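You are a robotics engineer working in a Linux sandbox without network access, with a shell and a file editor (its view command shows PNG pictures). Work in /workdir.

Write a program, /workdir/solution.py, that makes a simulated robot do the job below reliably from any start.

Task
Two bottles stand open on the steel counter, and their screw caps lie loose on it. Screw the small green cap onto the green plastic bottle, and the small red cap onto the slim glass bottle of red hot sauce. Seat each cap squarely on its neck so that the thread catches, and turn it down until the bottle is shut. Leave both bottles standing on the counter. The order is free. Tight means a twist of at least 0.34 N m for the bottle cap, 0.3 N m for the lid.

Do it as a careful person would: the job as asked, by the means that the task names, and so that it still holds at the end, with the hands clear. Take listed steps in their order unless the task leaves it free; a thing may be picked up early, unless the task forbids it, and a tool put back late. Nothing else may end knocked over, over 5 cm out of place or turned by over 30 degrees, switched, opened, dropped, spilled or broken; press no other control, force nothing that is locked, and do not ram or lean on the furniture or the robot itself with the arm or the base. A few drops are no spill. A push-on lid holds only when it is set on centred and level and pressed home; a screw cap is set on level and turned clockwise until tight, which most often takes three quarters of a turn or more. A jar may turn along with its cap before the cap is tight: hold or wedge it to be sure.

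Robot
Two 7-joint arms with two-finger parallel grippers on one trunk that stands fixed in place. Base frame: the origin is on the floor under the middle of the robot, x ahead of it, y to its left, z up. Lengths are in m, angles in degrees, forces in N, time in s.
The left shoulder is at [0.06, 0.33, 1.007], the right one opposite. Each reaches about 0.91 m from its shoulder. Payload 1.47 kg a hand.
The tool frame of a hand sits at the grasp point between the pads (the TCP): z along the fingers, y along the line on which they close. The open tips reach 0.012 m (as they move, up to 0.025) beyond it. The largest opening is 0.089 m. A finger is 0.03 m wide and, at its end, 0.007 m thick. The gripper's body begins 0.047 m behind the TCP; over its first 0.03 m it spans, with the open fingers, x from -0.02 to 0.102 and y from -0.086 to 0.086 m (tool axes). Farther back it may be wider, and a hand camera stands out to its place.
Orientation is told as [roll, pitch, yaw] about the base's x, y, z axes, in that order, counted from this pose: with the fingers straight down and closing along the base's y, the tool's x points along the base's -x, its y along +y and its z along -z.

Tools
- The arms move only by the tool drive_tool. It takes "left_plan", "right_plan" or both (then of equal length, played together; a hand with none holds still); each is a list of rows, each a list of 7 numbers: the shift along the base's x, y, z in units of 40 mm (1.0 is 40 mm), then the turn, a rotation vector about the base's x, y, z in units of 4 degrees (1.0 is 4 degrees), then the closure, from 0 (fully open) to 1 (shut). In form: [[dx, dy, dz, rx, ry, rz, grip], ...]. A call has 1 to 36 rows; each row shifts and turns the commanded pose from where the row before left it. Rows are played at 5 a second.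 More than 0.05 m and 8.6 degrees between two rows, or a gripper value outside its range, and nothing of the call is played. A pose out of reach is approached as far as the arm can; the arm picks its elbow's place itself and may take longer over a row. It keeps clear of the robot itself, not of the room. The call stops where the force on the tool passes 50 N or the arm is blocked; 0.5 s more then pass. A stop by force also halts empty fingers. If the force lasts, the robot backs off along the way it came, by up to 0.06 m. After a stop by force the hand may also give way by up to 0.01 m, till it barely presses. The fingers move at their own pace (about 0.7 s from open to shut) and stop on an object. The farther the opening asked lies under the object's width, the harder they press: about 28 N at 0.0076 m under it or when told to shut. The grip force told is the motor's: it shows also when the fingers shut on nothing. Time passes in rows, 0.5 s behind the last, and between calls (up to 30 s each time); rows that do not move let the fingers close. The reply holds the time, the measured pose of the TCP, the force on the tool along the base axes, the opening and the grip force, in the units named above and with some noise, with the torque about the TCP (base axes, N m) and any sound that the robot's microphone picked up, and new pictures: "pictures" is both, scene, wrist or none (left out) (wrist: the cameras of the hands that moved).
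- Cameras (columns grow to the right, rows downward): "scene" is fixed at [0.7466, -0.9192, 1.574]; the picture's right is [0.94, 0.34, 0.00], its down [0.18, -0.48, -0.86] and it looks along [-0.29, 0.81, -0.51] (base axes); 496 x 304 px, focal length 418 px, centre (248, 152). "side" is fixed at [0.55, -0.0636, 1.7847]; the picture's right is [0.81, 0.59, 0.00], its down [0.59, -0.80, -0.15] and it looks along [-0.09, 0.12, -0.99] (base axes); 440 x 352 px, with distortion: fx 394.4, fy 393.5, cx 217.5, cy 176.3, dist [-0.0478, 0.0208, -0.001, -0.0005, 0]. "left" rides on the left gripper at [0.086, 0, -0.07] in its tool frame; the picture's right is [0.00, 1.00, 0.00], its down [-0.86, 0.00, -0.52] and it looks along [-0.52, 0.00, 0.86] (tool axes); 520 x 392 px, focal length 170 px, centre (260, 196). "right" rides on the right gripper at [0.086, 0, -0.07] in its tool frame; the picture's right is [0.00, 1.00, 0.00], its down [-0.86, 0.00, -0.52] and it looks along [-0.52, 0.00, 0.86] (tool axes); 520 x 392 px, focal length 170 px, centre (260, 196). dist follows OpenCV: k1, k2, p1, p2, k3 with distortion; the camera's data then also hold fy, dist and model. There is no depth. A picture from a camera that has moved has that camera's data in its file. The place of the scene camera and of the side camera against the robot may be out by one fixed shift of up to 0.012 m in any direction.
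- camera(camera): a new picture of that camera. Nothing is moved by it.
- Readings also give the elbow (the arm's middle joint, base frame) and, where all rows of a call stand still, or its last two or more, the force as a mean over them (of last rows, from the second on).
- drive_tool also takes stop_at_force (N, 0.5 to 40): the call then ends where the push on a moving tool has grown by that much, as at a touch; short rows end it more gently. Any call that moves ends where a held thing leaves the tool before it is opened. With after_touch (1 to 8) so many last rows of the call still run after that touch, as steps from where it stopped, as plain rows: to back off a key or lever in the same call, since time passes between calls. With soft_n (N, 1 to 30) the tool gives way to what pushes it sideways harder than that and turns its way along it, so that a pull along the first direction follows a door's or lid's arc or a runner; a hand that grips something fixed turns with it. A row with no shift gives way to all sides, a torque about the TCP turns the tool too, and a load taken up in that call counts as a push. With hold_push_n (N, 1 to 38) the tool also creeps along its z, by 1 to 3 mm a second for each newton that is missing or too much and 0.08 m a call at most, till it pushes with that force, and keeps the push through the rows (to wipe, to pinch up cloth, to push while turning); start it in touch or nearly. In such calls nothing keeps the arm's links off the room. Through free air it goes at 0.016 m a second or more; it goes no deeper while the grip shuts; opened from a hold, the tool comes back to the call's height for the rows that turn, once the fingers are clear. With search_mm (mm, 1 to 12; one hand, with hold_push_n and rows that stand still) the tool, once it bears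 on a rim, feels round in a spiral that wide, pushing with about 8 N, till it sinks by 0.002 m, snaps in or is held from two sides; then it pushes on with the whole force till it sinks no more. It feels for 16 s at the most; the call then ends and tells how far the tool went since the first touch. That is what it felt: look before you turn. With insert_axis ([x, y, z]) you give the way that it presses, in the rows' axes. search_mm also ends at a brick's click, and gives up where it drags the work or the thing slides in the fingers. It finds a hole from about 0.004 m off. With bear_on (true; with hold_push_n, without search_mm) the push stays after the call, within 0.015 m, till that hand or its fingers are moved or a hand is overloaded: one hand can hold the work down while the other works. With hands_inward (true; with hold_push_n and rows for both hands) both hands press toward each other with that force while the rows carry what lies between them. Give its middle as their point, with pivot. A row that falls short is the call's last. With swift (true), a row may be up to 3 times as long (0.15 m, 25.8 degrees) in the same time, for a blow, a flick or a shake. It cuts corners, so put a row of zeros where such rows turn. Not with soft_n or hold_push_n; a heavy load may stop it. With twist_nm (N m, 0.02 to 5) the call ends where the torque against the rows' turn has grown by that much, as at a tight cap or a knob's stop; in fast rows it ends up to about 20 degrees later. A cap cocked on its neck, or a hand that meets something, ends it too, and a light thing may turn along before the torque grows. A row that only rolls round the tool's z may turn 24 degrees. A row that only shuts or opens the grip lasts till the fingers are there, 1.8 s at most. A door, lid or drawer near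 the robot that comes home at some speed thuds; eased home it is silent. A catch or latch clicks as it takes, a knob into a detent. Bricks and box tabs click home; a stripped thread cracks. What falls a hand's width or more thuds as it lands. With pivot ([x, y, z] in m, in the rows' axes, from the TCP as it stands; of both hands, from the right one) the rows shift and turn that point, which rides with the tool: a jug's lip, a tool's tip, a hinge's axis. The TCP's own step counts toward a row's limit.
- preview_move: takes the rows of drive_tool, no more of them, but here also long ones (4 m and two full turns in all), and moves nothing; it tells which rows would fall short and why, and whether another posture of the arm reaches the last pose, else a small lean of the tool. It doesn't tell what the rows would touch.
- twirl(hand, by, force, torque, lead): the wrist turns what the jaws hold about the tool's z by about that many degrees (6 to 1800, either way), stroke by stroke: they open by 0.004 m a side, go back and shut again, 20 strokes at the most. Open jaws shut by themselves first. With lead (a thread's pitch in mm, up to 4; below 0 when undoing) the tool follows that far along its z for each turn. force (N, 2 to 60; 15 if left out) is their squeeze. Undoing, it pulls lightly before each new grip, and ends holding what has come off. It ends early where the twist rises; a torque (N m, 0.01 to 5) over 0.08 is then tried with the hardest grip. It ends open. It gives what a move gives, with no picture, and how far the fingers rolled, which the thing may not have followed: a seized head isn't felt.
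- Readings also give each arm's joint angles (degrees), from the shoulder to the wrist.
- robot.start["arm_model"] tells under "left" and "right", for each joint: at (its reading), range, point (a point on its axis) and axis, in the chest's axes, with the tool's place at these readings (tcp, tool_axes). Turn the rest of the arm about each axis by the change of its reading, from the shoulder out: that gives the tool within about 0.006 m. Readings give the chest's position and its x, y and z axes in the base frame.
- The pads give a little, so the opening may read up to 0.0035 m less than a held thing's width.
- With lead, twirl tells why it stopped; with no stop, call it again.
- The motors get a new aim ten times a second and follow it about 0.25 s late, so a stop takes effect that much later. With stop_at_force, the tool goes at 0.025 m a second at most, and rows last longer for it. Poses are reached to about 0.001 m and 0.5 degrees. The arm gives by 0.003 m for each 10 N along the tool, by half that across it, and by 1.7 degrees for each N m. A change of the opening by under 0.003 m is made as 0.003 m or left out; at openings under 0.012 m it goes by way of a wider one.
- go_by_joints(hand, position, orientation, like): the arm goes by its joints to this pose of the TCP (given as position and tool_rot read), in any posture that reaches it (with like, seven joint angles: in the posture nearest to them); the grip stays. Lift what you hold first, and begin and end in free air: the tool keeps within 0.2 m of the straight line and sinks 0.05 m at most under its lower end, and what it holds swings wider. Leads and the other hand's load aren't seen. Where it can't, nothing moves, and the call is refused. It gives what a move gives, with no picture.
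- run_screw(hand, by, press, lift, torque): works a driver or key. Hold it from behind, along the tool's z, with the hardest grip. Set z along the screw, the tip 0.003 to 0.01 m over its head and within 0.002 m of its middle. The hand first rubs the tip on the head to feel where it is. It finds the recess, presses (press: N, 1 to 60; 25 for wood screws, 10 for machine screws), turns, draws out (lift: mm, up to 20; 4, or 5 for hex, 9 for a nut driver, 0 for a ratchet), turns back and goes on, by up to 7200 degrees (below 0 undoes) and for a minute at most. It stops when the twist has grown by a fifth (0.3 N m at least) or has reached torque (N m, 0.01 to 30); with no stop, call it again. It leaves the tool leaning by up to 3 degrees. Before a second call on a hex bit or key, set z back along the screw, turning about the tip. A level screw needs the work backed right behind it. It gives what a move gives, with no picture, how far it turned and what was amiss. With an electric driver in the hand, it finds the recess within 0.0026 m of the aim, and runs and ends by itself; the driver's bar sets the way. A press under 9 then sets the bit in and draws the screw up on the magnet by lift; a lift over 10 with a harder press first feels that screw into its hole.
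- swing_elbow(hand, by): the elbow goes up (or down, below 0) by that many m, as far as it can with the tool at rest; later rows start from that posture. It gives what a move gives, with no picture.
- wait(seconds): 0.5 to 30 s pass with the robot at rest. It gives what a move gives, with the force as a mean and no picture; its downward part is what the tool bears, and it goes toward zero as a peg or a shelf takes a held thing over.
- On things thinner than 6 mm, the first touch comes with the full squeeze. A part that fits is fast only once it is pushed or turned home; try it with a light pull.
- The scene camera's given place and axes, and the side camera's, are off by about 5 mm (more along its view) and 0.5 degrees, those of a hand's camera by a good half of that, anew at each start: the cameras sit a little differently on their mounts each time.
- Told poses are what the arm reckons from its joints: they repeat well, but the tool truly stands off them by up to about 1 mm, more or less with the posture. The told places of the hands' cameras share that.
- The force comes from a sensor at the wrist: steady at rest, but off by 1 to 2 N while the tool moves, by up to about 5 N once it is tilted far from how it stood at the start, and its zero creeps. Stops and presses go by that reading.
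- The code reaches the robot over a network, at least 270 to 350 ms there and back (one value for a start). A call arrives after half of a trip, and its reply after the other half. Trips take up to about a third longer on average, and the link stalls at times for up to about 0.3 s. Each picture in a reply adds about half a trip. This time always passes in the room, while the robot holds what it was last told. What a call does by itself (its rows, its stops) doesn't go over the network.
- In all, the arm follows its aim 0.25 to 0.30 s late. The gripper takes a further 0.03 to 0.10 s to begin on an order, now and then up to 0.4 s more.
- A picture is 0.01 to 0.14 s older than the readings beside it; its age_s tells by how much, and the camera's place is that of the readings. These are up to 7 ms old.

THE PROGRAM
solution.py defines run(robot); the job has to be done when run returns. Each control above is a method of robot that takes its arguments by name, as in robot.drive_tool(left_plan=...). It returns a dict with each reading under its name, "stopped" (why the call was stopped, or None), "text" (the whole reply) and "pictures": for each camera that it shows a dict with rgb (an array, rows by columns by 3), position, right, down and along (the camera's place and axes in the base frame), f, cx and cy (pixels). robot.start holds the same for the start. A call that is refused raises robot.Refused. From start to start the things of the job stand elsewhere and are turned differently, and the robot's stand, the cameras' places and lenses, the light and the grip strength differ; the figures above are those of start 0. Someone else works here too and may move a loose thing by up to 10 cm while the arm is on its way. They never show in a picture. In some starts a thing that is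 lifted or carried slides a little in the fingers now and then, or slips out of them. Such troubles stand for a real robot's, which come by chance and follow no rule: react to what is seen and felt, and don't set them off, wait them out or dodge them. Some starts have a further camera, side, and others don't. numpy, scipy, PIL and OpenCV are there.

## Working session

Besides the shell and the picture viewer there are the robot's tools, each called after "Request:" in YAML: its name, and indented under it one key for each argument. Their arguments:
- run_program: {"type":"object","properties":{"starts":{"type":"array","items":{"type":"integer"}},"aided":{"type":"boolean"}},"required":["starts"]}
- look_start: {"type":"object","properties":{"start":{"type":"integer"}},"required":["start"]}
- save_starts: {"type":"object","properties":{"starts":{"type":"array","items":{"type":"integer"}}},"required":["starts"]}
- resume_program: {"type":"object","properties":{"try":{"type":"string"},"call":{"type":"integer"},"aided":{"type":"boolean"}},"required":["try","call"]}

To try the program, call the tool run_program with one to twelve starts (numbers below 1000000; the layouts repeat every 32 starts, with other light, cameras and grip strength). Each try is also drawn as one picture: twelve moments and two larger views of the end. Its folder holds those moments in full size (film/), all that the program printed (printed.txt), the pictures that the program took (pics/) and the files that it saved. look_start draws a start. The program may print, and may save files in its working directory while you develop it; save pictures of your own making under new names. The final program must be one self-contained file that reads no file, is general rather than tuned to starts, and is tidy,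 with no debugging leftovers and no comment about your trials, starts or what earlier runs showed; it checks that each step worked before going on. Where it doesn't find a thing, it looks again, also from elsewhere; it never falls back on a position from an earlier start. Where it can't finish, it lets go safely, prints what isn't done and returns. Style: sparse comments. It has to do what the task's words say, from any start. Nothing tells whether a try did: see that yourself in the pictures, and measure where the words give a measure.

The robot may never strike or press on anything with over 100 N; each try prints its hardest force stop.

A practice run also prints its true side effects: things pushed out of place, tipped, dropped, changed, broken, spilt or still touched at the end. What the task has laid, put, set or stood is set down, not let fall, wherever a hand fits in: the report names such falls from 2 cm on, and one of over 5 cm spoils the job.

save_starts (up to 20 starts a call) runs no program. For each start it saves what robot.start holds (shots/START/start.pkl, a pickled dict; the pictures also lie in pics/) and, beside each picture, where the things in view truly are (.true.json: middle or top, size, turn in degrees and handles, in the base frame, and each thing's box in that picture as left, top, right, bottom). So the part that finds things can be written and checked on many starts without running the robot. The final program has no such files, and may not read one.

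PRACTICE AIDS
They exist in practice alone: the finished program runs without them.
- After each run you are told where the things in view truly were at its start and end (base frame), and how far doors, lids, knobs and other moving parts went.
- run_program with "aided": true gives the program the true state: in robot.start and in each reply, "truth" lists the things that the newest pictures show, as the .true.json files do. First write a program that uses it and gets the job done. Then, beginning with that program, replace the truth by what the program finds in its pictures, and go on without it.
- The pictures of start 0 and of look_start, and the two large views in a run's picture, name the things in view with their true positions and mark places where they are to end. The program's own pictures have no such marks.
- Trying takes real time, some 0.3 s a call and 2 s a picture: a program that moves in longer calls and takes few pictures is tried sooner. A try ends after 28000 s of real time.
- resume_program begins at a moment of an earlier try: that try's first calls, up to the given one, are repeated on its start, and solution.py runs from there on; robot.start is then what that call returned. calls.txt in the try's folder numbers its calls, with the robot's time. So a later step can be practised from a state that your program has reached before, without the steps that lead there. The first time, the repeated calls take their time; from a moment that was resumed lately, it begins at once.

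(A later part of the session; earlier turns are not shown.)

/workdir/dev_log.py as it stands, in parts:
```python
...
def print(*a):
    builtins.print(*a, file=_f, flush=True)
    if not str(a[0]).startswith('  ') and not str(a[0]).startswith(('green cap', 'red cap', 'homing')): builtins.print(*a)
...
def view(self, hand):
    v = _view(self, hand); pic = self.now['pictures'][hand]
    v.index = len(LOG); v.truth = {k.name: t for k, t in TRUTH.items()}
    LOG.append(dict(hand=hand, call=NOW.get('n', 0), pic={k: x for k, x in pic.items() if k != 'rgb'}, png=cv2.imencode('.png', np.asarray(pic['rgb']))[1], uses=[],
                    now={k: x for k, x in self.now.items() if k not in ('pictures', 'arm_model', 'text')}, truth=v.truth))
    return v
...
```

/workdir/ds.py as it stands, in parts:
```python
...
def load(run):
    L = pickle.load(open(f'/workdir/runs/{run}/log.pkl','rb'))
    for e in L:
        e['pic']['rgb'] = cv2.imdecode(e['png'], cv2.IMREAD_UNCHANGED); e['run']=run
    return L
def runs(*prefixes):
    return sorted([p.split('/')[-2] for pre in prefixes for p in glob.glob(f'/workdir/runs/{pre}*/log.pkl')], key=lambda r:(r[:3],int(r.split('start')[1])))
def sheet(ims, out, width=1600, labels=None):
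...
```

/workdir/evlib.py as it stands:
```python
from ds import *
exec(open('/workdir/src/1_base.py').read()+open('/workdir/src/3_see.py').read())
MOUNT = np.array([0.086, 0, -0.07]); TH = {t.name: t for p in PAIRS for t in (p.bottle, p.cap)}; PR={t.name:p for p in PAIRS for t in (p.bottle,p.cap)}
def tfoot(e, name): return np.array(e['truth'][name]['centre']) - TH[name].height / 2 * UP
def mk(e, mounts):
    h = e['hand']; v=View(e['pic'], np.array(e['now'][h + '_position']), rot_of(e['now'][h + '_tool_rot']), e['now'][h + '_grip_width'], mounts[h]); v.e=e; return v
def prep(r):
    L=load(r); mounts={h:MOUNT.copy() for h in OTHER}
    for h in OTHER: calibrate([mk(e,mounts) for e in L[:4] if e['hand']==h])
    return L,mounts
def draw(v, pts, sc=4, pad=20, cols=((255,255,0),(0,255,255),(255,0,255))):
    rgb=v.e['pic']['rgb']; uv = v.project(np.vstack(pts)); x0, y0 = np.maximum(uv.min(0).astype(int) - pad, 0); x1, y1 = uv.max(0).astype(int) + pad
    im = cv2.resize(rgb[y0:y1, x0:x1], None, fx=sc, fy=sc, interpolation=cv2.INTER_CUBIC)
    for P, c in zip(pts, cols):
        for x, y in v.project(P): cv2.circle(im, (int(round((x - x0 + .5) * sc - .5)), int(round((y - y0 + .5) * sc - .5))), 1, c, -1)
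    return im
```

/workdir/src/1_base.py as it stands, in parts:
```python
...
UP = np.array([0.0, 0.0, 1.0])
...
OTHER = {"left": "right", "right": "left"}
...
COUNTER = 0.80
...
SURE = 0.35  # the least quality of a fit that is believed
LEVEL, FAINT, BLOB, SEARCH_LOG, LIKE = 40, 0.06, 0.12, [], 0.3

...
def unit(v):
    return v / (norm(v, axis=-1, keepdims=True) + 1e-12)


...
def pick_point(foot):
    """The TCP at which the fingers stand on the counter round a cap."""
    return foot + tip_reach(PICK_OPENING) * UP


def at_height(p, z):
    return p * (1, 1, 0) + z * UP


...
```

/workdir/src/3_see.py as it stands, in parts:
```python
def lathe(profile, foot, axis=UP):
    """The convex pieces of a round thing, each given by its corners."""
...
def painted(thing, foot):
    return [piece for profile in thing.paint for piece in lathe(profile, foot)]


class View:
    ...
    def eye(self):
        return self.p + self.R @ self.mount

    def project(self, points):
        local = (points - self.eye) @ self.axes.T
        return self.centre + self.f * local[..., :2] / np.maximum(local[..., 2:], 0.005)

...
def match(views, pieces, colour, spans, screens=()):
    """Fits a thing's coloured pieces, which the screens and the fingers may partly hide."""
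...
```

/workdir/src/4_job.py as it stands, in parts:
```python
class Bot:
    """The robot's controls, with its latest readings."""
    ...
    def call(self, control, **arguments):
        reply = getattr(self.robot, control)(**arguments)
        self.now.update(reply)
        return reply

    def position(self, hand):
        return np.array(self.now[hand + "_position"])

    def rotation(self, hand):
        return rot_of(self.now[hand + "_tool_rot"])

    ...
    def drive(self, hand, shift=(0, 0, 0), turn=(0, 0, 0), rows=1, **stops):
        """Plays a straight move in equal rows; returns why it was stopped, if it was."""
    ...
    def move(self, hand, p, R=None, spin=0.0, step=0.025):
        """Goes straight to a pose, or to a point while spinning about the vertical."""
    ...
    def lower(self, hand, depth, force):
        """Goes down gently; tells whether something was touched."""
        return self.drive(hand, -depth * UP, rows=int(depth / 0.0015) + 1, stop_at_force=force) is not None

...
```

```bash
cd /workdir && export OMP_NUM_THREADS=1 && cat >> src/3_see.py <<'EOF'


def locate(view, thing, guess):
    """The foot of a thing that stands near the guess, or None."""
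    shift, quality = match([view], painted(thing, guess), thing.colour, 0.012 * np.eye(3)[:2])
    QUALITY.append(quality)
    return guess + shift if quality > SURE else None


def locate_rim(view, pair, foot):
    """The middle of the held bottle's mouth, or None."""
    glass = lathe(pair.glass, foot)
    shift, quality = match([view], lathe(pair.neck, foot), pair.bottle.colour, np.diag([0.006, 0.006, 0.004]), glass)
    QUALITY.append(quality)
    return foot + shift + pair.bottle.height * UP if quality > SURE else None


def locate_cap(view, cap, guess):
    """The middle of the cap's lower edge, or None; its distance from the holder's camera is taken as guessed."""
    shift, quality = match([view], painted(cap, guess), cap.colour, [0.006 * view.R[:, 1], 0.012 * UP])
    QUALITY.append(quality)
    return guess + shift if quality > SURE else None
EOF
sed -i 's/SEARCH_LOG, LIKE = 40, 0.06, 0.12, \[\], 0.3/SEARCH_LOG, LIKE, QUALITY = 40, 0.06, 0.12, [], 0.3, []/' src/1_base.py
cat > ev8.py <<'EOF'
import sys
exec(open('evlib.py').read())
for a in sys.argv[1:]: exec(a)
SURE0=SURE; rng=np.random.default_rng(0); R={}; F={}
for r in [r for r in runs('012','013','016','017') if r!='013_start9']:
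    SURE=SURE0; L,mounts=prep(r); SURE=-1; dn=0
    for i,e in enumerate(L):
        if not e['uses'] or e['uses'][0][0]=='survey' or e['uses'][0][3] is None: continue
        use,name=e['uses'][0][:2]; v=mk(e,mounts); pair=PR[name]
        if use=='locate':
            f=at_height(tfoot(e,name),COUNTER)
            k=int(np.searchsorted([.015,.06,.15],v.p[2]-pick_point(f)[2])) if 'cap' in name else int(np.searchsorted([.02,.07,.15],norm(v.p-f-.08*UP)))
            p=locate(v,TH[name],f+np.r_[rng.uniform(-.005,.005,2),0]); key=(name,k)
            R.setdefault(key,[]).append((*((p-f)@v.R*1000),QUALITY[-1],r,i))
            a=rng.uniform(0,6.3); p=locate(v,TH[name],f+rng.uniform(.025,.06)*np.array([np.cos(a),np.sin(a),0]))
            if norm(p-f)>.006: F.setdefault(key,[]).append(QUALITY[-1])
        elif use=='rim':
            f=at_height(tfoot(e,pair.bottle.name),COUNTER); p=locate_rim(v,pair,f+np.r_[rng.uniform(-.002,.002,2),0]); rim=f+pair.bottle.height*UP; dn=p-rim
            R.setdefault(('rim',name),[]).append((*(dn@v.R*1000),QUALITY[-1],r,i))
            p=locate_cap(v,pair.cap,rim+dn-pair.seated*UP); F.setdefault(('open',name),[]).append(QUALITY[-1])
            p=locate_cap(v,pair.cap,rim+dn+.008*UP); F.setdefault(('low',name),[]).append(QUALITY[-1])
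        else:
            c=tfoot(e,name); o=OTHER[e['hand']]; w=e['now'][o+'_grip_width']; up=c[2]-rim[2]
            kind='open' if w>.035 else 'high' if up>.014 else 'low'
            g=c+dn+v.R[:,1]*rng.uniform(-.002,.002)+UP*rng.uniform(-.002,.009)+v.R[:,2]*rng.normal(0,.0006)
            p=locate_cap(v,pair.cap,g); R.setdefault((kind,name),[]).append((*((p-c-dn)@v.R*1000),QUALITY[-1],r,i))
for key in sorted(R,key=str):
    a=np.array([x[:4] for x in R[key]]); w=np.argmax(norm(a[:,:3]-np.median(a[:,:3],0),axis=1))
    print(key,len(a),'med',np.round(np.median(a,0),2),'sd',np.round(a.std(0)[:3],2),'qmin',round(a[:,3].min(),2),'false',round(max(F.get(key,[0])),2),'worst',np.round(a[w,:3],1),R[key][w][4:])
EOF
python ev8.py
```

```text
('green bottle', 0) 42 med [-0.02  0.06 -0.28  0.62] sd [0.04 0.56 0.59] qmin 0.43 false 0.2 worst [-0.   1.6 -0.6] ('013_start5', 7)
('green bottle', 1) 34 med [-0.04 -0.09 -0.49  0.65] sd [0.06 0.64 0.88] qmin 0.49 false 0.39 worst [-0.2  0.6 -2.7] ('013_start1', 6)
('green bottle', 2) 34 med [ 0.01 -0.07  0.16  0.66] sd [0.07 0.76 1.08] qmin 0.55 false 0.4 worst [ 0.1 -2.1  1.8] ('017_start15', 41)
('green bottle', 3) 34 med [ 0.01 -0.45  0.1   0.69] sd [0.13 1.17 1.77] qmin 0.61 false 0.52 worst [-0.3 -1.2 -4.3] ('013_start10', 4)
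('green cap', 0) 25 med [-0.03  0.19  0.    0.65] sd [0.43 0.63 0.  ] qmin 0.59 false 0.18 worst [ 1.4 -1.1  0. ] ('013_start6', 26)
('green cap', 1) 25 med [0.02 0.14 0.   0.69] sd [0.4  0.73 0.  ] qmin 0.55 false 0.11 worst [ 0.7 -1.3  0. ] ('013_start6', 25)
('green cap', 2) 25 med [-0.64  0.26  0.    0.69] sd [0.74 0.78 0.  ] qmin 0.46 false 0.13 worst [ 0.1 -1.8  0. ] ('013_start6', 24)
('green cap', 3) 25 med [-0.87  0.25  0.    0.77] sd [0.81 1.15 0.  ] qmin 0.65 false 0.21 worst [-0.2 -2.7  0. ] ('013_start6', 23)
('high', 'green cap') 22 med [-0.14  0.17 -0.1   0.55] sd [0.47 0.83 0.49] qmin 0.45 false 0 worst [ 0.3  1.9 -0. ] ('013_start7', 28)
('high', 'red cap') 18 med [ 3.08  0.05 -0.35  0.  ] sd [3.68 1.05 0.72] qmin 0.0 false 0 worst [ 8.9 -1.6 -0.7] ('017_start17', 31)
('hot sauce bottle', 0) 44 med [-0.03  0.01 -0.52  0.47] sd [0.09 0.71 1.62] qmin 0.35 false 0.25 worst [0.2 0.9 3.2] ('017_start24', 29)
('hot sauce bottle', 1) 27 med [0.01 0.02 0.16 0.55] sd [0.08 0.84 1.58] qmin 0.37 false 0.3 worst [0.2 1.5 4.8] ('017_start24', 28)
('hot sauce bottle', 2) 26 med [ 0.02 -0.14  0.34  0.59] sd [0.08 0.81 1.56] qmin 0.5 false 0.33 worst [ 0.2 -0.2  4.6] ('017_start17', 21)
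('hot sauce bottle', 3) 26 med [-0.07 -0.16 -1.42  0.56] sd [0.06 0.98 1.1 ] qmin 0.45 false 0.35 worst [0.1 0.6 1.5] ('017_start17', 20)
('low', 'green cap') 58 med [-0.24  0.23  0.03  0.6 ] sd [1.2  0.83 0.63] qmin 0.14 false 0.16 worst [-8.9 -0.2 -0.1] ('013_start2', 14)
('low', 'red cap') 54 med [0.13 0.11 0.01 0.53] sd [2.66 1.17 0.6 ] qmin 0.0 false 0.21 worst [ 6.  -6.3 -0.5] ('017_start16', 17)
('open', 'green cap') 48 med [-0.09 -0.24  0.11  0.49] sd [0.72 0.54 0.64] qmin 0.28 false 0.31 worst [-4.6  0.7  0.7] ('013_start8', 16)
('open', 'red cap') 43 med [-0.36 -0.06 -0.15  0.58] sd [3.6  0.65 0.69] qmin 0.01 false 0.66 worst [18.8  2.3 -0.3] ('017_start23', 38)
('red cap', 0) 24 med [0.45 0.33 0.   0.7 ] sd [0.53 0.42 0.  ] qmin 0.65 false 0.2 worst [-0.8  0.9 -0. ] ('013_start5', 27)
('red cap', 1) 24 med [ 0.31  0.18 -0.    0.75] sd [0.63 0.49 0.  ] qmin 0.71 false 0.16 worst [-1.4  0.5 -0. ] ('013_start1', 28)
('red cap', 2) 24 med [-0.24  0.03 -0.    0.76] sd [0.79 0.62 0.  ] qmin 0.69 false 0.21 worst [-0.2 -1.8 -0. ] ('017_start22', 10)
('red cap', 3) 24 med [-1.04  0.06  0.    0.77] sd [1.19 1.09 0.01] qmin 0.55 false 0.46 worst [-3.9 -0.8  0. ] ('013_start10', 24)
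('rim', 'green cap') 25 med [-0.33 -0.09  0.32  0.52] sd [0.53 0.64 0.83] qmin 0.49 false 0 worst [0.  0.4 2.8] ('013_start10', 9)
('rim', 'red cap') 25 med [-0.25  0.04  0.2   0.81] sd [0.53 0.66 0.82] qmin 0.74 false 0 worst [-0.2 -0.5  2. ] ('013_start1', 25)
```

```bash
cd /workdir && export OMP_NUM_THREADS=1 && python - <<'EOF'
s=open('/workdir/src/3_see.py').read()
s=s.replace("def locate_cap(view, cap, guess):","def locate_cap(view, cap, guess, play):").replace("[0.006 * view.R[:, 1], 0.012 * UP]","[0.005 * view.R[:, 1], play * UP]")
open('/workdir/src/3_see.py','w').write(s)
s=open('/workdir/ev8.py').read()
s=s.replace("rim+dn-pair.seated*UP)","rim+dn-pair.seated*UP,.004)").replace("rim+dn+.008*UP)","rim+dn+.006*UP,.009)")
s=s.replace("UP*rng.uniform(-.002,.009)","UP*(rng.uniform(-.002,.002) if kind=='open' else -.005 if c[2]>e['now'][o+'_position'][2]-.029 else .004)").replace("locate_cap(v,pair.cap,g)","locate_cap(v,pair.cap,g,.004 if kind=='open' else .009)")
s=s.replace("for key in sorted(R,key=str):","for key in [k for k in sorted(R,key=str) if k[1] not in (1,2,3)]:")
open('/workdir/ev8.py','w').write(s)
EOF
python ev8.py > /tmp/a.txt & python ev8.py LEVEL=120 FAINT=.035 > /tmp/b.txt; wait; cat /tmp/a.txt; echo; cat /tmp/b.txt
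```

```text
('green bottle', 0) 42 med [-0.02  0.04 -0.27  0.62] sd [0.04 0.57 0.59] qmin 0.43 false 0.26 worst [ 0.  -1.3  0.6] ('017_start15', 43)
('green cap', 0) 25 med [ 0.02  0.19 -0.    0.66] sd [0.44 0.63 0.  ] qmin 0.59 false 0.14 worst [ 1.4 -1.1  0. ] ('013_start6', 26)
('high', 'green cap') 22 med [-0.08  0.29  0.08  0.55] sd [0.47 0.76 0.62] qmin 0.46 false 0 worst [0.4 2.  1. ] ('013_start7', 28)
('high', 'red cap') 18 med [-1.02  0.62 -0.07  0.01] sd [2.96 2.55 0.66] qmin 0.0 false 0 worst [-6.6  9.7  1.3] ('017_start19', 35)
('hot sauce bottle', 0) 44 med [-0.03  0.08 -0.49  0.47] sd [0.09 0.71 1.62] qmin 0.35 false 0.25 worst [0.2 1.  3.3] ('017_start24', 29)
('low', 'green cap') 58 med [-0.26  0.34  0.05  0.61] sd [0.41 0.77 0.5 ] qmin 0.52 false 0.17 worst [-0.2 -1.5  0.1] ('013_start4', 35)
('low', 'red cap') 54 med [-0.23  0.21 -0.06  0.56] sd [0.9  0.78 0.61] qmin 0.0 false 0.15 worst [ 4.   0.1 -2. ] ('013_start4', 13)
('open', 'green cap') 48 med [-0.07 -0.19 -0.03  0.49] sd [0.34 0.52 0.59] qmin 0.37 false 0.19 worst [-0.6 -1.8  0.2] ('013_start10', 17)
('open', 'red cap') 43 med [-0.38 -0.13  0.04  0.6 ] sd [0.42 0.68 0.52] qmin 0.44 false 0.67 worst [-0.3 -2.1 -0. ] ('017_start17', 35)
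('red cap', 0) 24 med [0.44 0.36 0.   0.7 ] sd [0.53 0.43 0.  ] qmin 0.65 false 0.24 worst [-0.7  1.  -0. ] ('013_start5', 27)
('rim', 'green cap') 25 med [-0.34 -0.07  0.29  0.52] sd [0.54 0.64 0.82] qmin 0.49 false 0 worst [0.  0.4 2.4] ('013_start10', 9)
('rim', 'red cap') 25 med [-0.14  0.04  0.03  0.81] sd [0.54 0.65 0.9 ] qmin 0.73 false 0 worst [-0.3 -0.5  2.2] ('013_start1', 25)

('green bottle', 0) 42 med [-0.01  0.05 -0.18  0.65] sd [0.04 0.57 0.59] qmin 0.44 false 0.27 worst [-0.1  0.6 -1.7] ('013_start1', 7)
('green cap', 0) 25 med [0.06 0.23 0.   0.64] sd [0.43 0.61 0.  ] qmin 0.57 false 0.12 worst [ 1.4 -1.1  0. ] ('013_start6', 26)
('high', 'green cap') 22 med [0.01 0.05 0.09 0.56] sd [0.47 0.77 0.62] qmin 0.45 false 0 worst [0.4 1.9 1. ] ('013_start7', 28)
('high', 'red cap') 18 med [-1.05  0.41 -0.06  0.02] sd [2.95 2.57 0.66] qmin 0.0 false 0 worst [-6.6  9.8  1.3] ('017_start19', 35)
('hot sauce bottle', 0) 44 med [-0.03  0.07 -0.46  0.48] sd [0.09 0.71 1.62] qmin 0.36 false 0.27 worst [0.2 1.  3.4] ('017_start24', 29)
('low', 'green cap') 58 med [-0.24  0.21  0.06  0.62] sd [0.38 0.72 0.5 ] qmin 0.52 false 0.18 worst [-0.2  1.9  0.4] ('013_start7', 29)
('low', 'red cap') 54 med [-0.05  0.22 -0.09  0.51] sd [1.53 0.81 0.61] qmin 0.0 false 0.22 worst [ 4.5 -1.  -0.1] ('013_start3', 17)
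('open', 'green cap') 48 med [-0.06 -0.32 -0.02  0.55] sd [0.27 0.48 0.59] qmin 0.41 false 0.17 worst [ 0.4 -0.3 -1.4] ('013_start1', 19)
('open', 'red cap') 43 med [-0.46 -0.01  0.04  0.62] sd [0.38 0.5  0.52] qmin 0.48 false 0.69 worst [-0.7 -1.3  1.3] ('013_start4', 18)
('red cap', 0) 24 med [0.45 0.34 0.   0.67] sd [0.55 0.43 0.  ] qmin 0.61 false 0.25 worst [-0.8  1.  -0. ] ('013_start5', 27)
('rim', 'green cap') 25 med [-0.31 -0.06  0.45  0.56] sd [0.54 0.64 0.8 ] qmin 0.53 false 0 worst [0.  1.9 0.8] ('013_start5', 8)
('rim', 'red cap') 25 med [-0.26 -0.   -0.09  0.83] sd [0.54 0.66 0.8 ] qmin 0.75 false 0 worst [-0.3 -0.5  2.2] ('013_start1', 25)
```

```bash
cd /workdir && export OMP_NUM_THREADS=1 && python - <<'EOF'
exec(open('evlib.py').read())
ims=[];lab=[]
for r in runs('012','013','016','017'):
    if r=='013_start9': continue
    L,mounts=prep(r); last=None
    for i,e in enumerate(L):
        if e['uses'] and e['uses'][0][:2]==('cap','red cap') and e['now'][OTHER[e['hand']]+'_grip_width']<.035: last=e
    if last is None: continue
    v=mk(last,mounts); c=tfoot(last,'red cap')
    far=c+.0135*v.R[:,2]
    ims.append(cv2.resize(last['pic']['rgb'][:110,180:340],None,fx=1.25,fy=1.25)); lab.append('%s %d %.0f'%(r[9:],v.project(far)[1],(c[2]-.983)*1000))
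sheet(ims,'v/a.png',labels=lab)
EOF
```

```text
(no output)
```

View /workdir/v/a.png

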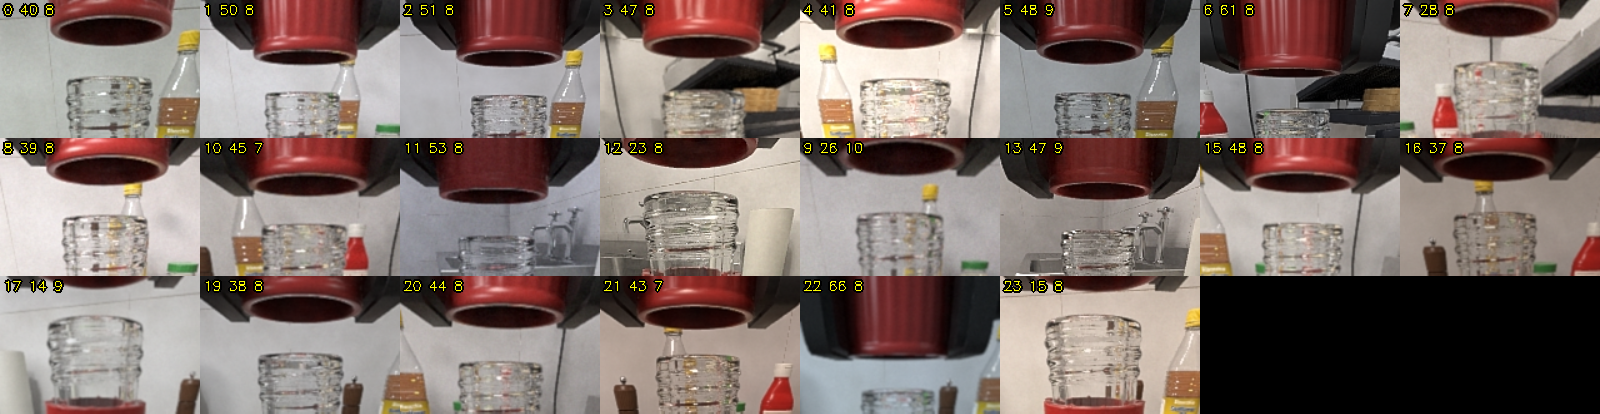

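```bash
cd /workdir && export OMP_NUM_THREADS=1 && head -12 runs/017_start16/dev.txt; sed -n 50,62p runs/017_start16/calls.txt | cut -c1-260; python - <<'EOF'
from ds import *
L=load('017_start16')
for e in L[15:22]: print(e['call'],e['hand'],e['now']['left_position'],e['now']['left_tool_rot'],e['now']['left_joint angles'],e['now']['left_wrist_force'],e['truth']['red cap']['centre'],e['truth']['hot sauce bottle']['centre'])
EOF
cat tplan.py
```

```text
red cap right -10.0 [-0.05  0.    0.  ] True
   touch 0.0004116554121111893 [0.0, -0.2, 0.6]
   risen 0.0014116554121111902 [-0.1, -0.7, -0.1]
   closed 0.0018116554121111461 [0.1, -0.5, 0.6]
   depth 0.0010499999999999954
   searched 0.012349999999999972 [-0.0006 -0.0031 -0.0202]
   seated [-0.001   0.     -0.0112]
Starting over: the left hand fell short: None
red cap left 15.0 [-0.025 -0.125  0.   ] True
Starting over: the red cap is no longer where it was
NOT SHUT? bottle cap [0.53, -0.28, 0.808] 0
NOT SHUT? lid [0.553, -0.119, 0.981] 0
50 72.3 s camera
51 75.1 s drive_tool
52 93.4 s drive_tool
53 95.5 s drive_tool
54 95.8 s camera
55 97.0 s drive_tool
56 98.3 s drive_tool
57 100.1 s drive_tool
58 101.6 s drive_tool
59 104.8 s go_by_joints
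60 106.2 s drive_tool
61 108.2 s drive_tool
62 110.7 s drive_tool
44 right [0.5732, 0.0024, 1.0254] [0.0, -0.2, 170.4] [20.0, 29.0, 18.4, 69.5, -8.7, 83.0, 27.8] [0.0, -0.4, -0.3] [0.573, 0.002, 1.01] [0.575, 0.002, 0.891]
46 right [0.574, 0.0021, 1.0167] [0.0, -0.1, 170.0] [19.8, 29.0, 18.4, 71.0, -8.8, 81.5, 27.3] [-0.1, -0.4, 0.0] [0.574, 0.001, 1.0] [0.575, 0.002, 0.891]
48 right [0.5746, 0.0025, 1.0162] [-0.3, 0.1, 169.9] [20.0, 28.9, 18.3, 71.2, -9.2, 81.3, 27.4] [0.0, -0.8, -0.4] [0.575, 0.002, 1.0] [0.575, 0.002, 0.891]
50 right [0.5735, 0.0031, 1.0168] [0.4, 0.2, 169.9] [19.4, 28.2, 18.5, 72.3, -8.5, 80.5, 27.1] [0.1, -0.5, -0.1] [0.574, 0.002, 1.0] [0.575, 0.002, 0.891]
54 right [0.5734, 0.0014, 0.9967] [0.0, 0.5, 169.8] [19.9, 28.0, 17.8, 75.8, -8.7, 77.0, 27.4] [0.0, -0.4, 0.1] [0.573, 0.002, 0.981] [0.574, 0.002, 0.892]
65 left [0.5795, 0.1909, 1.1406] [-0.1, 0.2, -179.9] [14.7, 15.3, 0.5, 68.9, -0.3, 95.6, 15.2] [0.2, -0.2, 0.1] [0.576, 0.002, 0.981] [0.576, 0.002, 0.891]
67 right [0.5793, 0.1906, 1.1403] [-0.1, 0.2, -179.9] [14.7, 15.4, 0.5, 68.9, -0.3, 95.6, 15.3] [0.3, -0.4, -0.1] [0.576, 0.002, 0.981] [0.576, 0.002, 0.891]
import pickle, json, glob, time, sys
exec(open('src/1_base.py').read()+open('src/2_plan.py').read())
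np.set_printoptions(precision=3,suppress=True,linewidth=200)
NM={'lime juice bottle':PAIRS[0].bottle,'bottle cap':PAIRS[0].cap,'hot sauce bottle':PAIRS[1].bottle,'lid':PAIRS[1].cap}
def load(i):
    s=pickle.load(open(f'shots/{i}/start.pkl','rb')); at={}
    for f in glob.glob(f'shots/{i}/pics/*.true.json'):
        for t in json.load(open(f))['things']:
            if t['name'] in NM: at[NM[t['name']]]=np.r_[t['centre'][:2],0.8]
    if PAIRS[0].cap not in at: at[PAIRS[0].cap]=at[PAIRS[1].cap]-(0,0.46,0)
    return s,at
if __name__=='__main__':
  rng=np.random.default_rng(int(sys.argv[3]) if len(sys.argv)>3 else 0)
  for i in range(int(sys.argv[1]),int(sys.argv[2])):
    s,at=load(i)
    xy=np.array(list(at.values()))[:,:2]
    if len(sys.argv)>3:
        x0=at[PAIRS[1].cap][0]
        while True:
            t=list(at)[rng.integers(4)]; a=rng.uniform(0,6.28); p=at[t]+rng.uniform(0.04,0.1)*np.array([np.cos(a),np.sin(a),0])
            if x0-0.08<p[0]<x0+0.13 and all(np.linalg.norm(p-v)>t.radius+k.radius+0.015 for k,v in at.items() if k!=t): at[t]=p; break
        xy=np.vstack([xy,p[:2]])
    P=Planner(s); P.at=dict(at); P.free=(xy.min(0)-(0.005,0.12),xy.max(0)+(0.005,0.12))
    todo=list(PAIRS); msg=''; t=time.time()
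    while todo:
        h=P.next_step(todo)
        if not h: msg+=' NO PLAN!!! '+str({k.name:v[:2] for k,v in P.at.items()}); break
        sh=(h.place-P.at[h.pair.bottle])[:2]*100
        msg+=f' | {h.pair.cap.colour[0]} {h.hand[0]} y{h.yaw:.0f} c{h.cost:.1f}'+(f' sh{sh.round().astype(int)}' if sh.any() else '')+(' HIGH' if h.lift>0.01 else '')
        if h.pick:
            msg+=f' h{h.pick.height:.2f} sp{h.pick.spin:.0f}'; todo.remove(h.pair); del P.at[h.pair.cap]
        else: msg+=' CLEARING'
        P.at[h.pair.bottle]=h.place
    print(i,msg,f'{time.time()-t:.1f}s',flush=True)
```

```bash
cd /workdir && cat > x2.py <<'EOF'
import pickle
def run(robot):
    bot = Bot(robot); f = open('dev.txt', 'w'); np.set_printoptions(precision=3, suppress=True, linewidth=200)
    bot.call('wait', seconds=0.5)
    hand = min(OTHER, key=bot.width); bot.closure = {h: 1.0 for h in OTHER}
    p0, R = bot.position(hand), bot.rotation(hand); H = bot.rotation(OTHER[hand]); deep, lat = unit(H[:, 2] * (1, 1, 0)), H[:, 1]
    for a, b in [(0, 0), (1, 0), (-1, 0), (1.5, 0), (-1.5, 0), (2, 0), (-2, 0), (3, 0), (-3, 0), (0, 1), (0, -1), (0, 1.5), (0, -1.5), (0, 2.5), (0, -2.5), (2, 2), (-2, 2)]:
        bot.move(hand, p0 + (a * deep + b * lat) / 1000 - 0.004 * UP, R)
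        bot.call('wait', seconds=0.5); t0, f0, s = np.array(bot.now[hand + '_torque']), np.array(bot.now[hand + '_wrist_force']), bot.position(hand)
        bot.lower(hand, 0.009, 3)
        t1, f1 = np.array(bot.now[hand + '_torque']) - t0, np.array(bot.now[hand + '_wrist_force']) - f0
        e = bot.position(hand); msg = f'{a} {b} start {np.round([(s - p0) @ deep * 1000, (s - p0) @ lat * 1000], 1)} end {np.round([(e - p0) @ deep * 1000, (e - p0) @ lat * 1000, (e - p0)[2] * 1000], 1)} F {f1} T {t1}'
        if e[2] - p0[2] > -0.0105:
            bot.drive(hand, rows=3, hold_push_n=5); t1, f1 = np.array(bot.now[hand + '_torque']) - t0, np.array(bot.now[hand + '_wrist_force']) - f0
            c = np.cross(UP, t1) / max(f1[2], .5)
            msg += f' | push z {(bot.position(hand) - p0)[2] * 1000:.1f} F {f1} T {t1} contact {np.round([c @ deep * 1000, c @ lat * 1000], 1)}'
        print(msg, file=f, flush=True)
        bot.move(hand, at_height(bot.position(hand), p0[2] - 0.003), R, step=0.005)
EOF
cat src/1_base.py src/2_plan.py src/3_see.py src/4_job.py x2.py > solution.py; sed -n 46,52p runs/017_start13/calls.txt; sed -n 109,114p runs/017_start13/calls.txt
```

```text
46 71.6 s camera
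47 72.8 s drive_tool
48 73.2 s camera
49 77.6 s drive_tool
50 78.9 s drive_tool
51 79.2 s camera
52 80.4 s drive_tool
109 183.8 s camera
110 185.1 s drive_tool
111 185.4 s camera
112 186.7 s drive_tool
113 190.6 s drive_tool
114 191.8 s drive_tool
```

Request:
resume_program:
  try: "runs/017_start13"
  call: 48
  aided: true

```text
start 13: the program ran to its end; ended at 192 s after 82 calls; force stops 0; side effects: hot sauce is still touched; hot sauce/cap is still touched; picture: runs/018_start13/film.png
truly, at the start (base frame, m): lime juice bottle middle [0.479, -0.261, 0.871], turned -36.0 degrees; hot sauce bottle middle [0.611, 0.235, 0.891], turned -145.0 degrees; lid middle [0.53, 0.28, 0.809], turned 180.0 degrees; bottle cap middle [0.53, -0.18, 0.808], turned 180.0 degrees
truly, at the end (base frame, m): lime juice bottle middle [0.479, -0.261, 0.871], turned -36.0 degrees; hot sauce bottle middle [0.61, 0.185, 0.891], turned -145.0 degrees; lid middle [0.613, 0.181, 0.993], turned 165.0 degrees; slice of tomato middle [0.745, 0.21, 0.808], turned -140.0 degrees; slice of tomato middle [0.745, 0.14, 0.808], turned 180.0 degrees; slice of tomato middle [0.745, 0.28, 0.808], turned -100.0 degrees; salad tray middle [0.805, 0.235, 0.807], turned 180.0 degrees; slice of cucumber middle [0.82, 0.185, 0.807], turned -130.0 degrees; slice of cucumber middle [0.815, 0.13, 0.807], turned 180.0 degrees; slice of cucumber middle [0.815, 0.24, 0.807], turned -80.0 degrees; sausage middle [0.85, 0.315, 0.814]; slice of cucumber middle [0.88, 0.135, 0.807], turned -30.0 degrees; slice of cheese middle [0.8, -0.025, 0.811]; slice of cheese middle [0.8, -0.025, 0.808]; side plate middle [0.8, -0.025, 0.81], turned 180.0 degrees; sausage middle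 [0.85, 0.345, 0.814]
truly, parts that move: right counter drawer slides from 0 (shut) to 380 (open) mm: 0 at the start, 0 to 0 on the way, 0 at the end; left counter drawer slides from 0 (shut) to 380 (open) mm: 0 at the start, 0 to 0 on the way, 0 at the end
```

```bash
cd /workdir && cat runs/018_start13/dev.txt
```

```text
0 0 start [ 0.7 -0.7] end [  0.7  -0.7 -12.4] F [ 0.4 -0.3 -0.1] T [ 0.04  0.05 -0.01]
1 0 start [0.3 0. ] end [  0.5  -0.  -13.4] F [-0.5  0.2  0.5] T [-0.03 -0.06  0.01]
-1 0 start [-0.8  0.3] end [-0.9  0.6 -8.4] F [0.1 0.  1.5] T [0.02 0.03 0.01] | push z -8.4 F [-1.2  0.4  6.7] T [0.05 0.08 0.02] contact [  4.1 -13.5]
1.5 0 start [ 1.6 -0.3] end [ 1.9  0.  -8.2] F [ 0.  -0.1  1. ] T [ 0.02  0.01 -0.01] | push z -8.3 F [-1.2  0.4  6.1] T [-0.02  0.08 -0.02] contact [ -6.6 -11.8]
-1.5 0 start [-2.2 -0.1] end [-2.2  0.3 -8.4] F [0.  0.2 0.7] T [-0.02  0.02 -0.01] | push z -8.5 F [-0.7 -0.1  5.5] T [0.09 0.01 0.  ] contact [15.3 -6. ]
2 0 start [1.6 0.1] end [ 1.4  0.2 -8.2] F [-0.5  0.2  0.6] T [ 0.   -0.04  0.  ] | push z -8.2 F [-0.3 -0.2  5. ] T [-0.04  0.02  0.01] contact [-8.8 -1.8]
-2 0 start [-1.7 -0.7] end [-1.9 -0.5 -8.3] F [0.3 0.2 0.9] T [-0.02  0.03 -0.01] | push z -8.3 F [-1.6  0.9  7.2] T [0.03 0.1  0.01] contact [  0.4 -14.5]
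3 0 start [ 2.8 -0.7] end [ 3.  -0.2 -8.3] F [-0.8  0.4  0. ] T [-0.05 -0.09 -0.01] | push z -8.4 F [-2.   1.   5.3] T [-0.12 -0.07 -0.02] contact [-18.4  18.6]
-3 0 start [-2.6 -0.2] end [-3.2  0.5 -8.4] F [0.2 0.  0.7] T [0.04 0.06 0.01] | push z -8.5 F [-1.1 -0.2  6.7] T [0.12 0.03 0.02] contact [16.1 -9. ]
0 1 start [-0.7  1.1] end [-0.6  1.3 -8.2] F [0.  0.6 0.7] T [-0.11  0.04  0.01] | push z -8.3 F [-1.1  1.1  6.1] T [-0.08  0.09  0.01] contact [-16.5 -10.8]
0 -1 start [ 0.1 -1.2] end [ -0.1  -1.1 -12. ] F [0.  0.  0.2] T [0.02 0.02 0.  ]
0 1.5 start [0.4 1.5] end [ 0.5  1.2 -8.5] F [-0.3 -1.   0.7] T [ 0.17 -0.02  0.01] | push z -8.5 F [-1.5 -0.7  5.8] T [0.18 0.04 0.01] contact [ 28.2 -14.7]
0 -1.5 start [ 0.2 -1.5] end [ -0.1  -1.5 -12.5] F [-0.4  0.3  0. ] T [-0.07 -0.05  0.02]
0 2.5 start [0.2 2.3] end [ 0.2  2.9 -8.3] F [0.2 0.5 0.6] T [-0.06  0.07  0.01] | push z -8.3 F [-1.5  1.3  6.9] T [-0.04  0.13  0.02] contact [-10.5 -16.7]
0 -2.5 start [ 0.2 -2.4] end [-0.  -2.  -8.2] F [-0.1  0.4  1. ] T [-0.04  0.01  0.  ] | push z -14.2 F [0.9 0.1 0. ] T [-0.05 -0.03 -0.01] contact [-80.9  84. ]
2 2 start [1.6 2.2] end [ 1.6  2.5 -8.5] F [ 0.1 -0.2  0.4] T [0.05 0.04 0.01] | push z -8.6 F [-0.2 -0.5  5.1] T [0.02 0.09 0.01] contact [ -0.8 -18.1]
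-2 2 start [-2.   2.4] end [-2.4  2.7 -8.6] F [-0.7  0.4  0.5] T [-0.03 -0.03 -0.01] | push z -8.6 F [-1.8  0.7  5.5] T [-0.01  0.06 -0.01] contact [ -4.6 -10.1]
```

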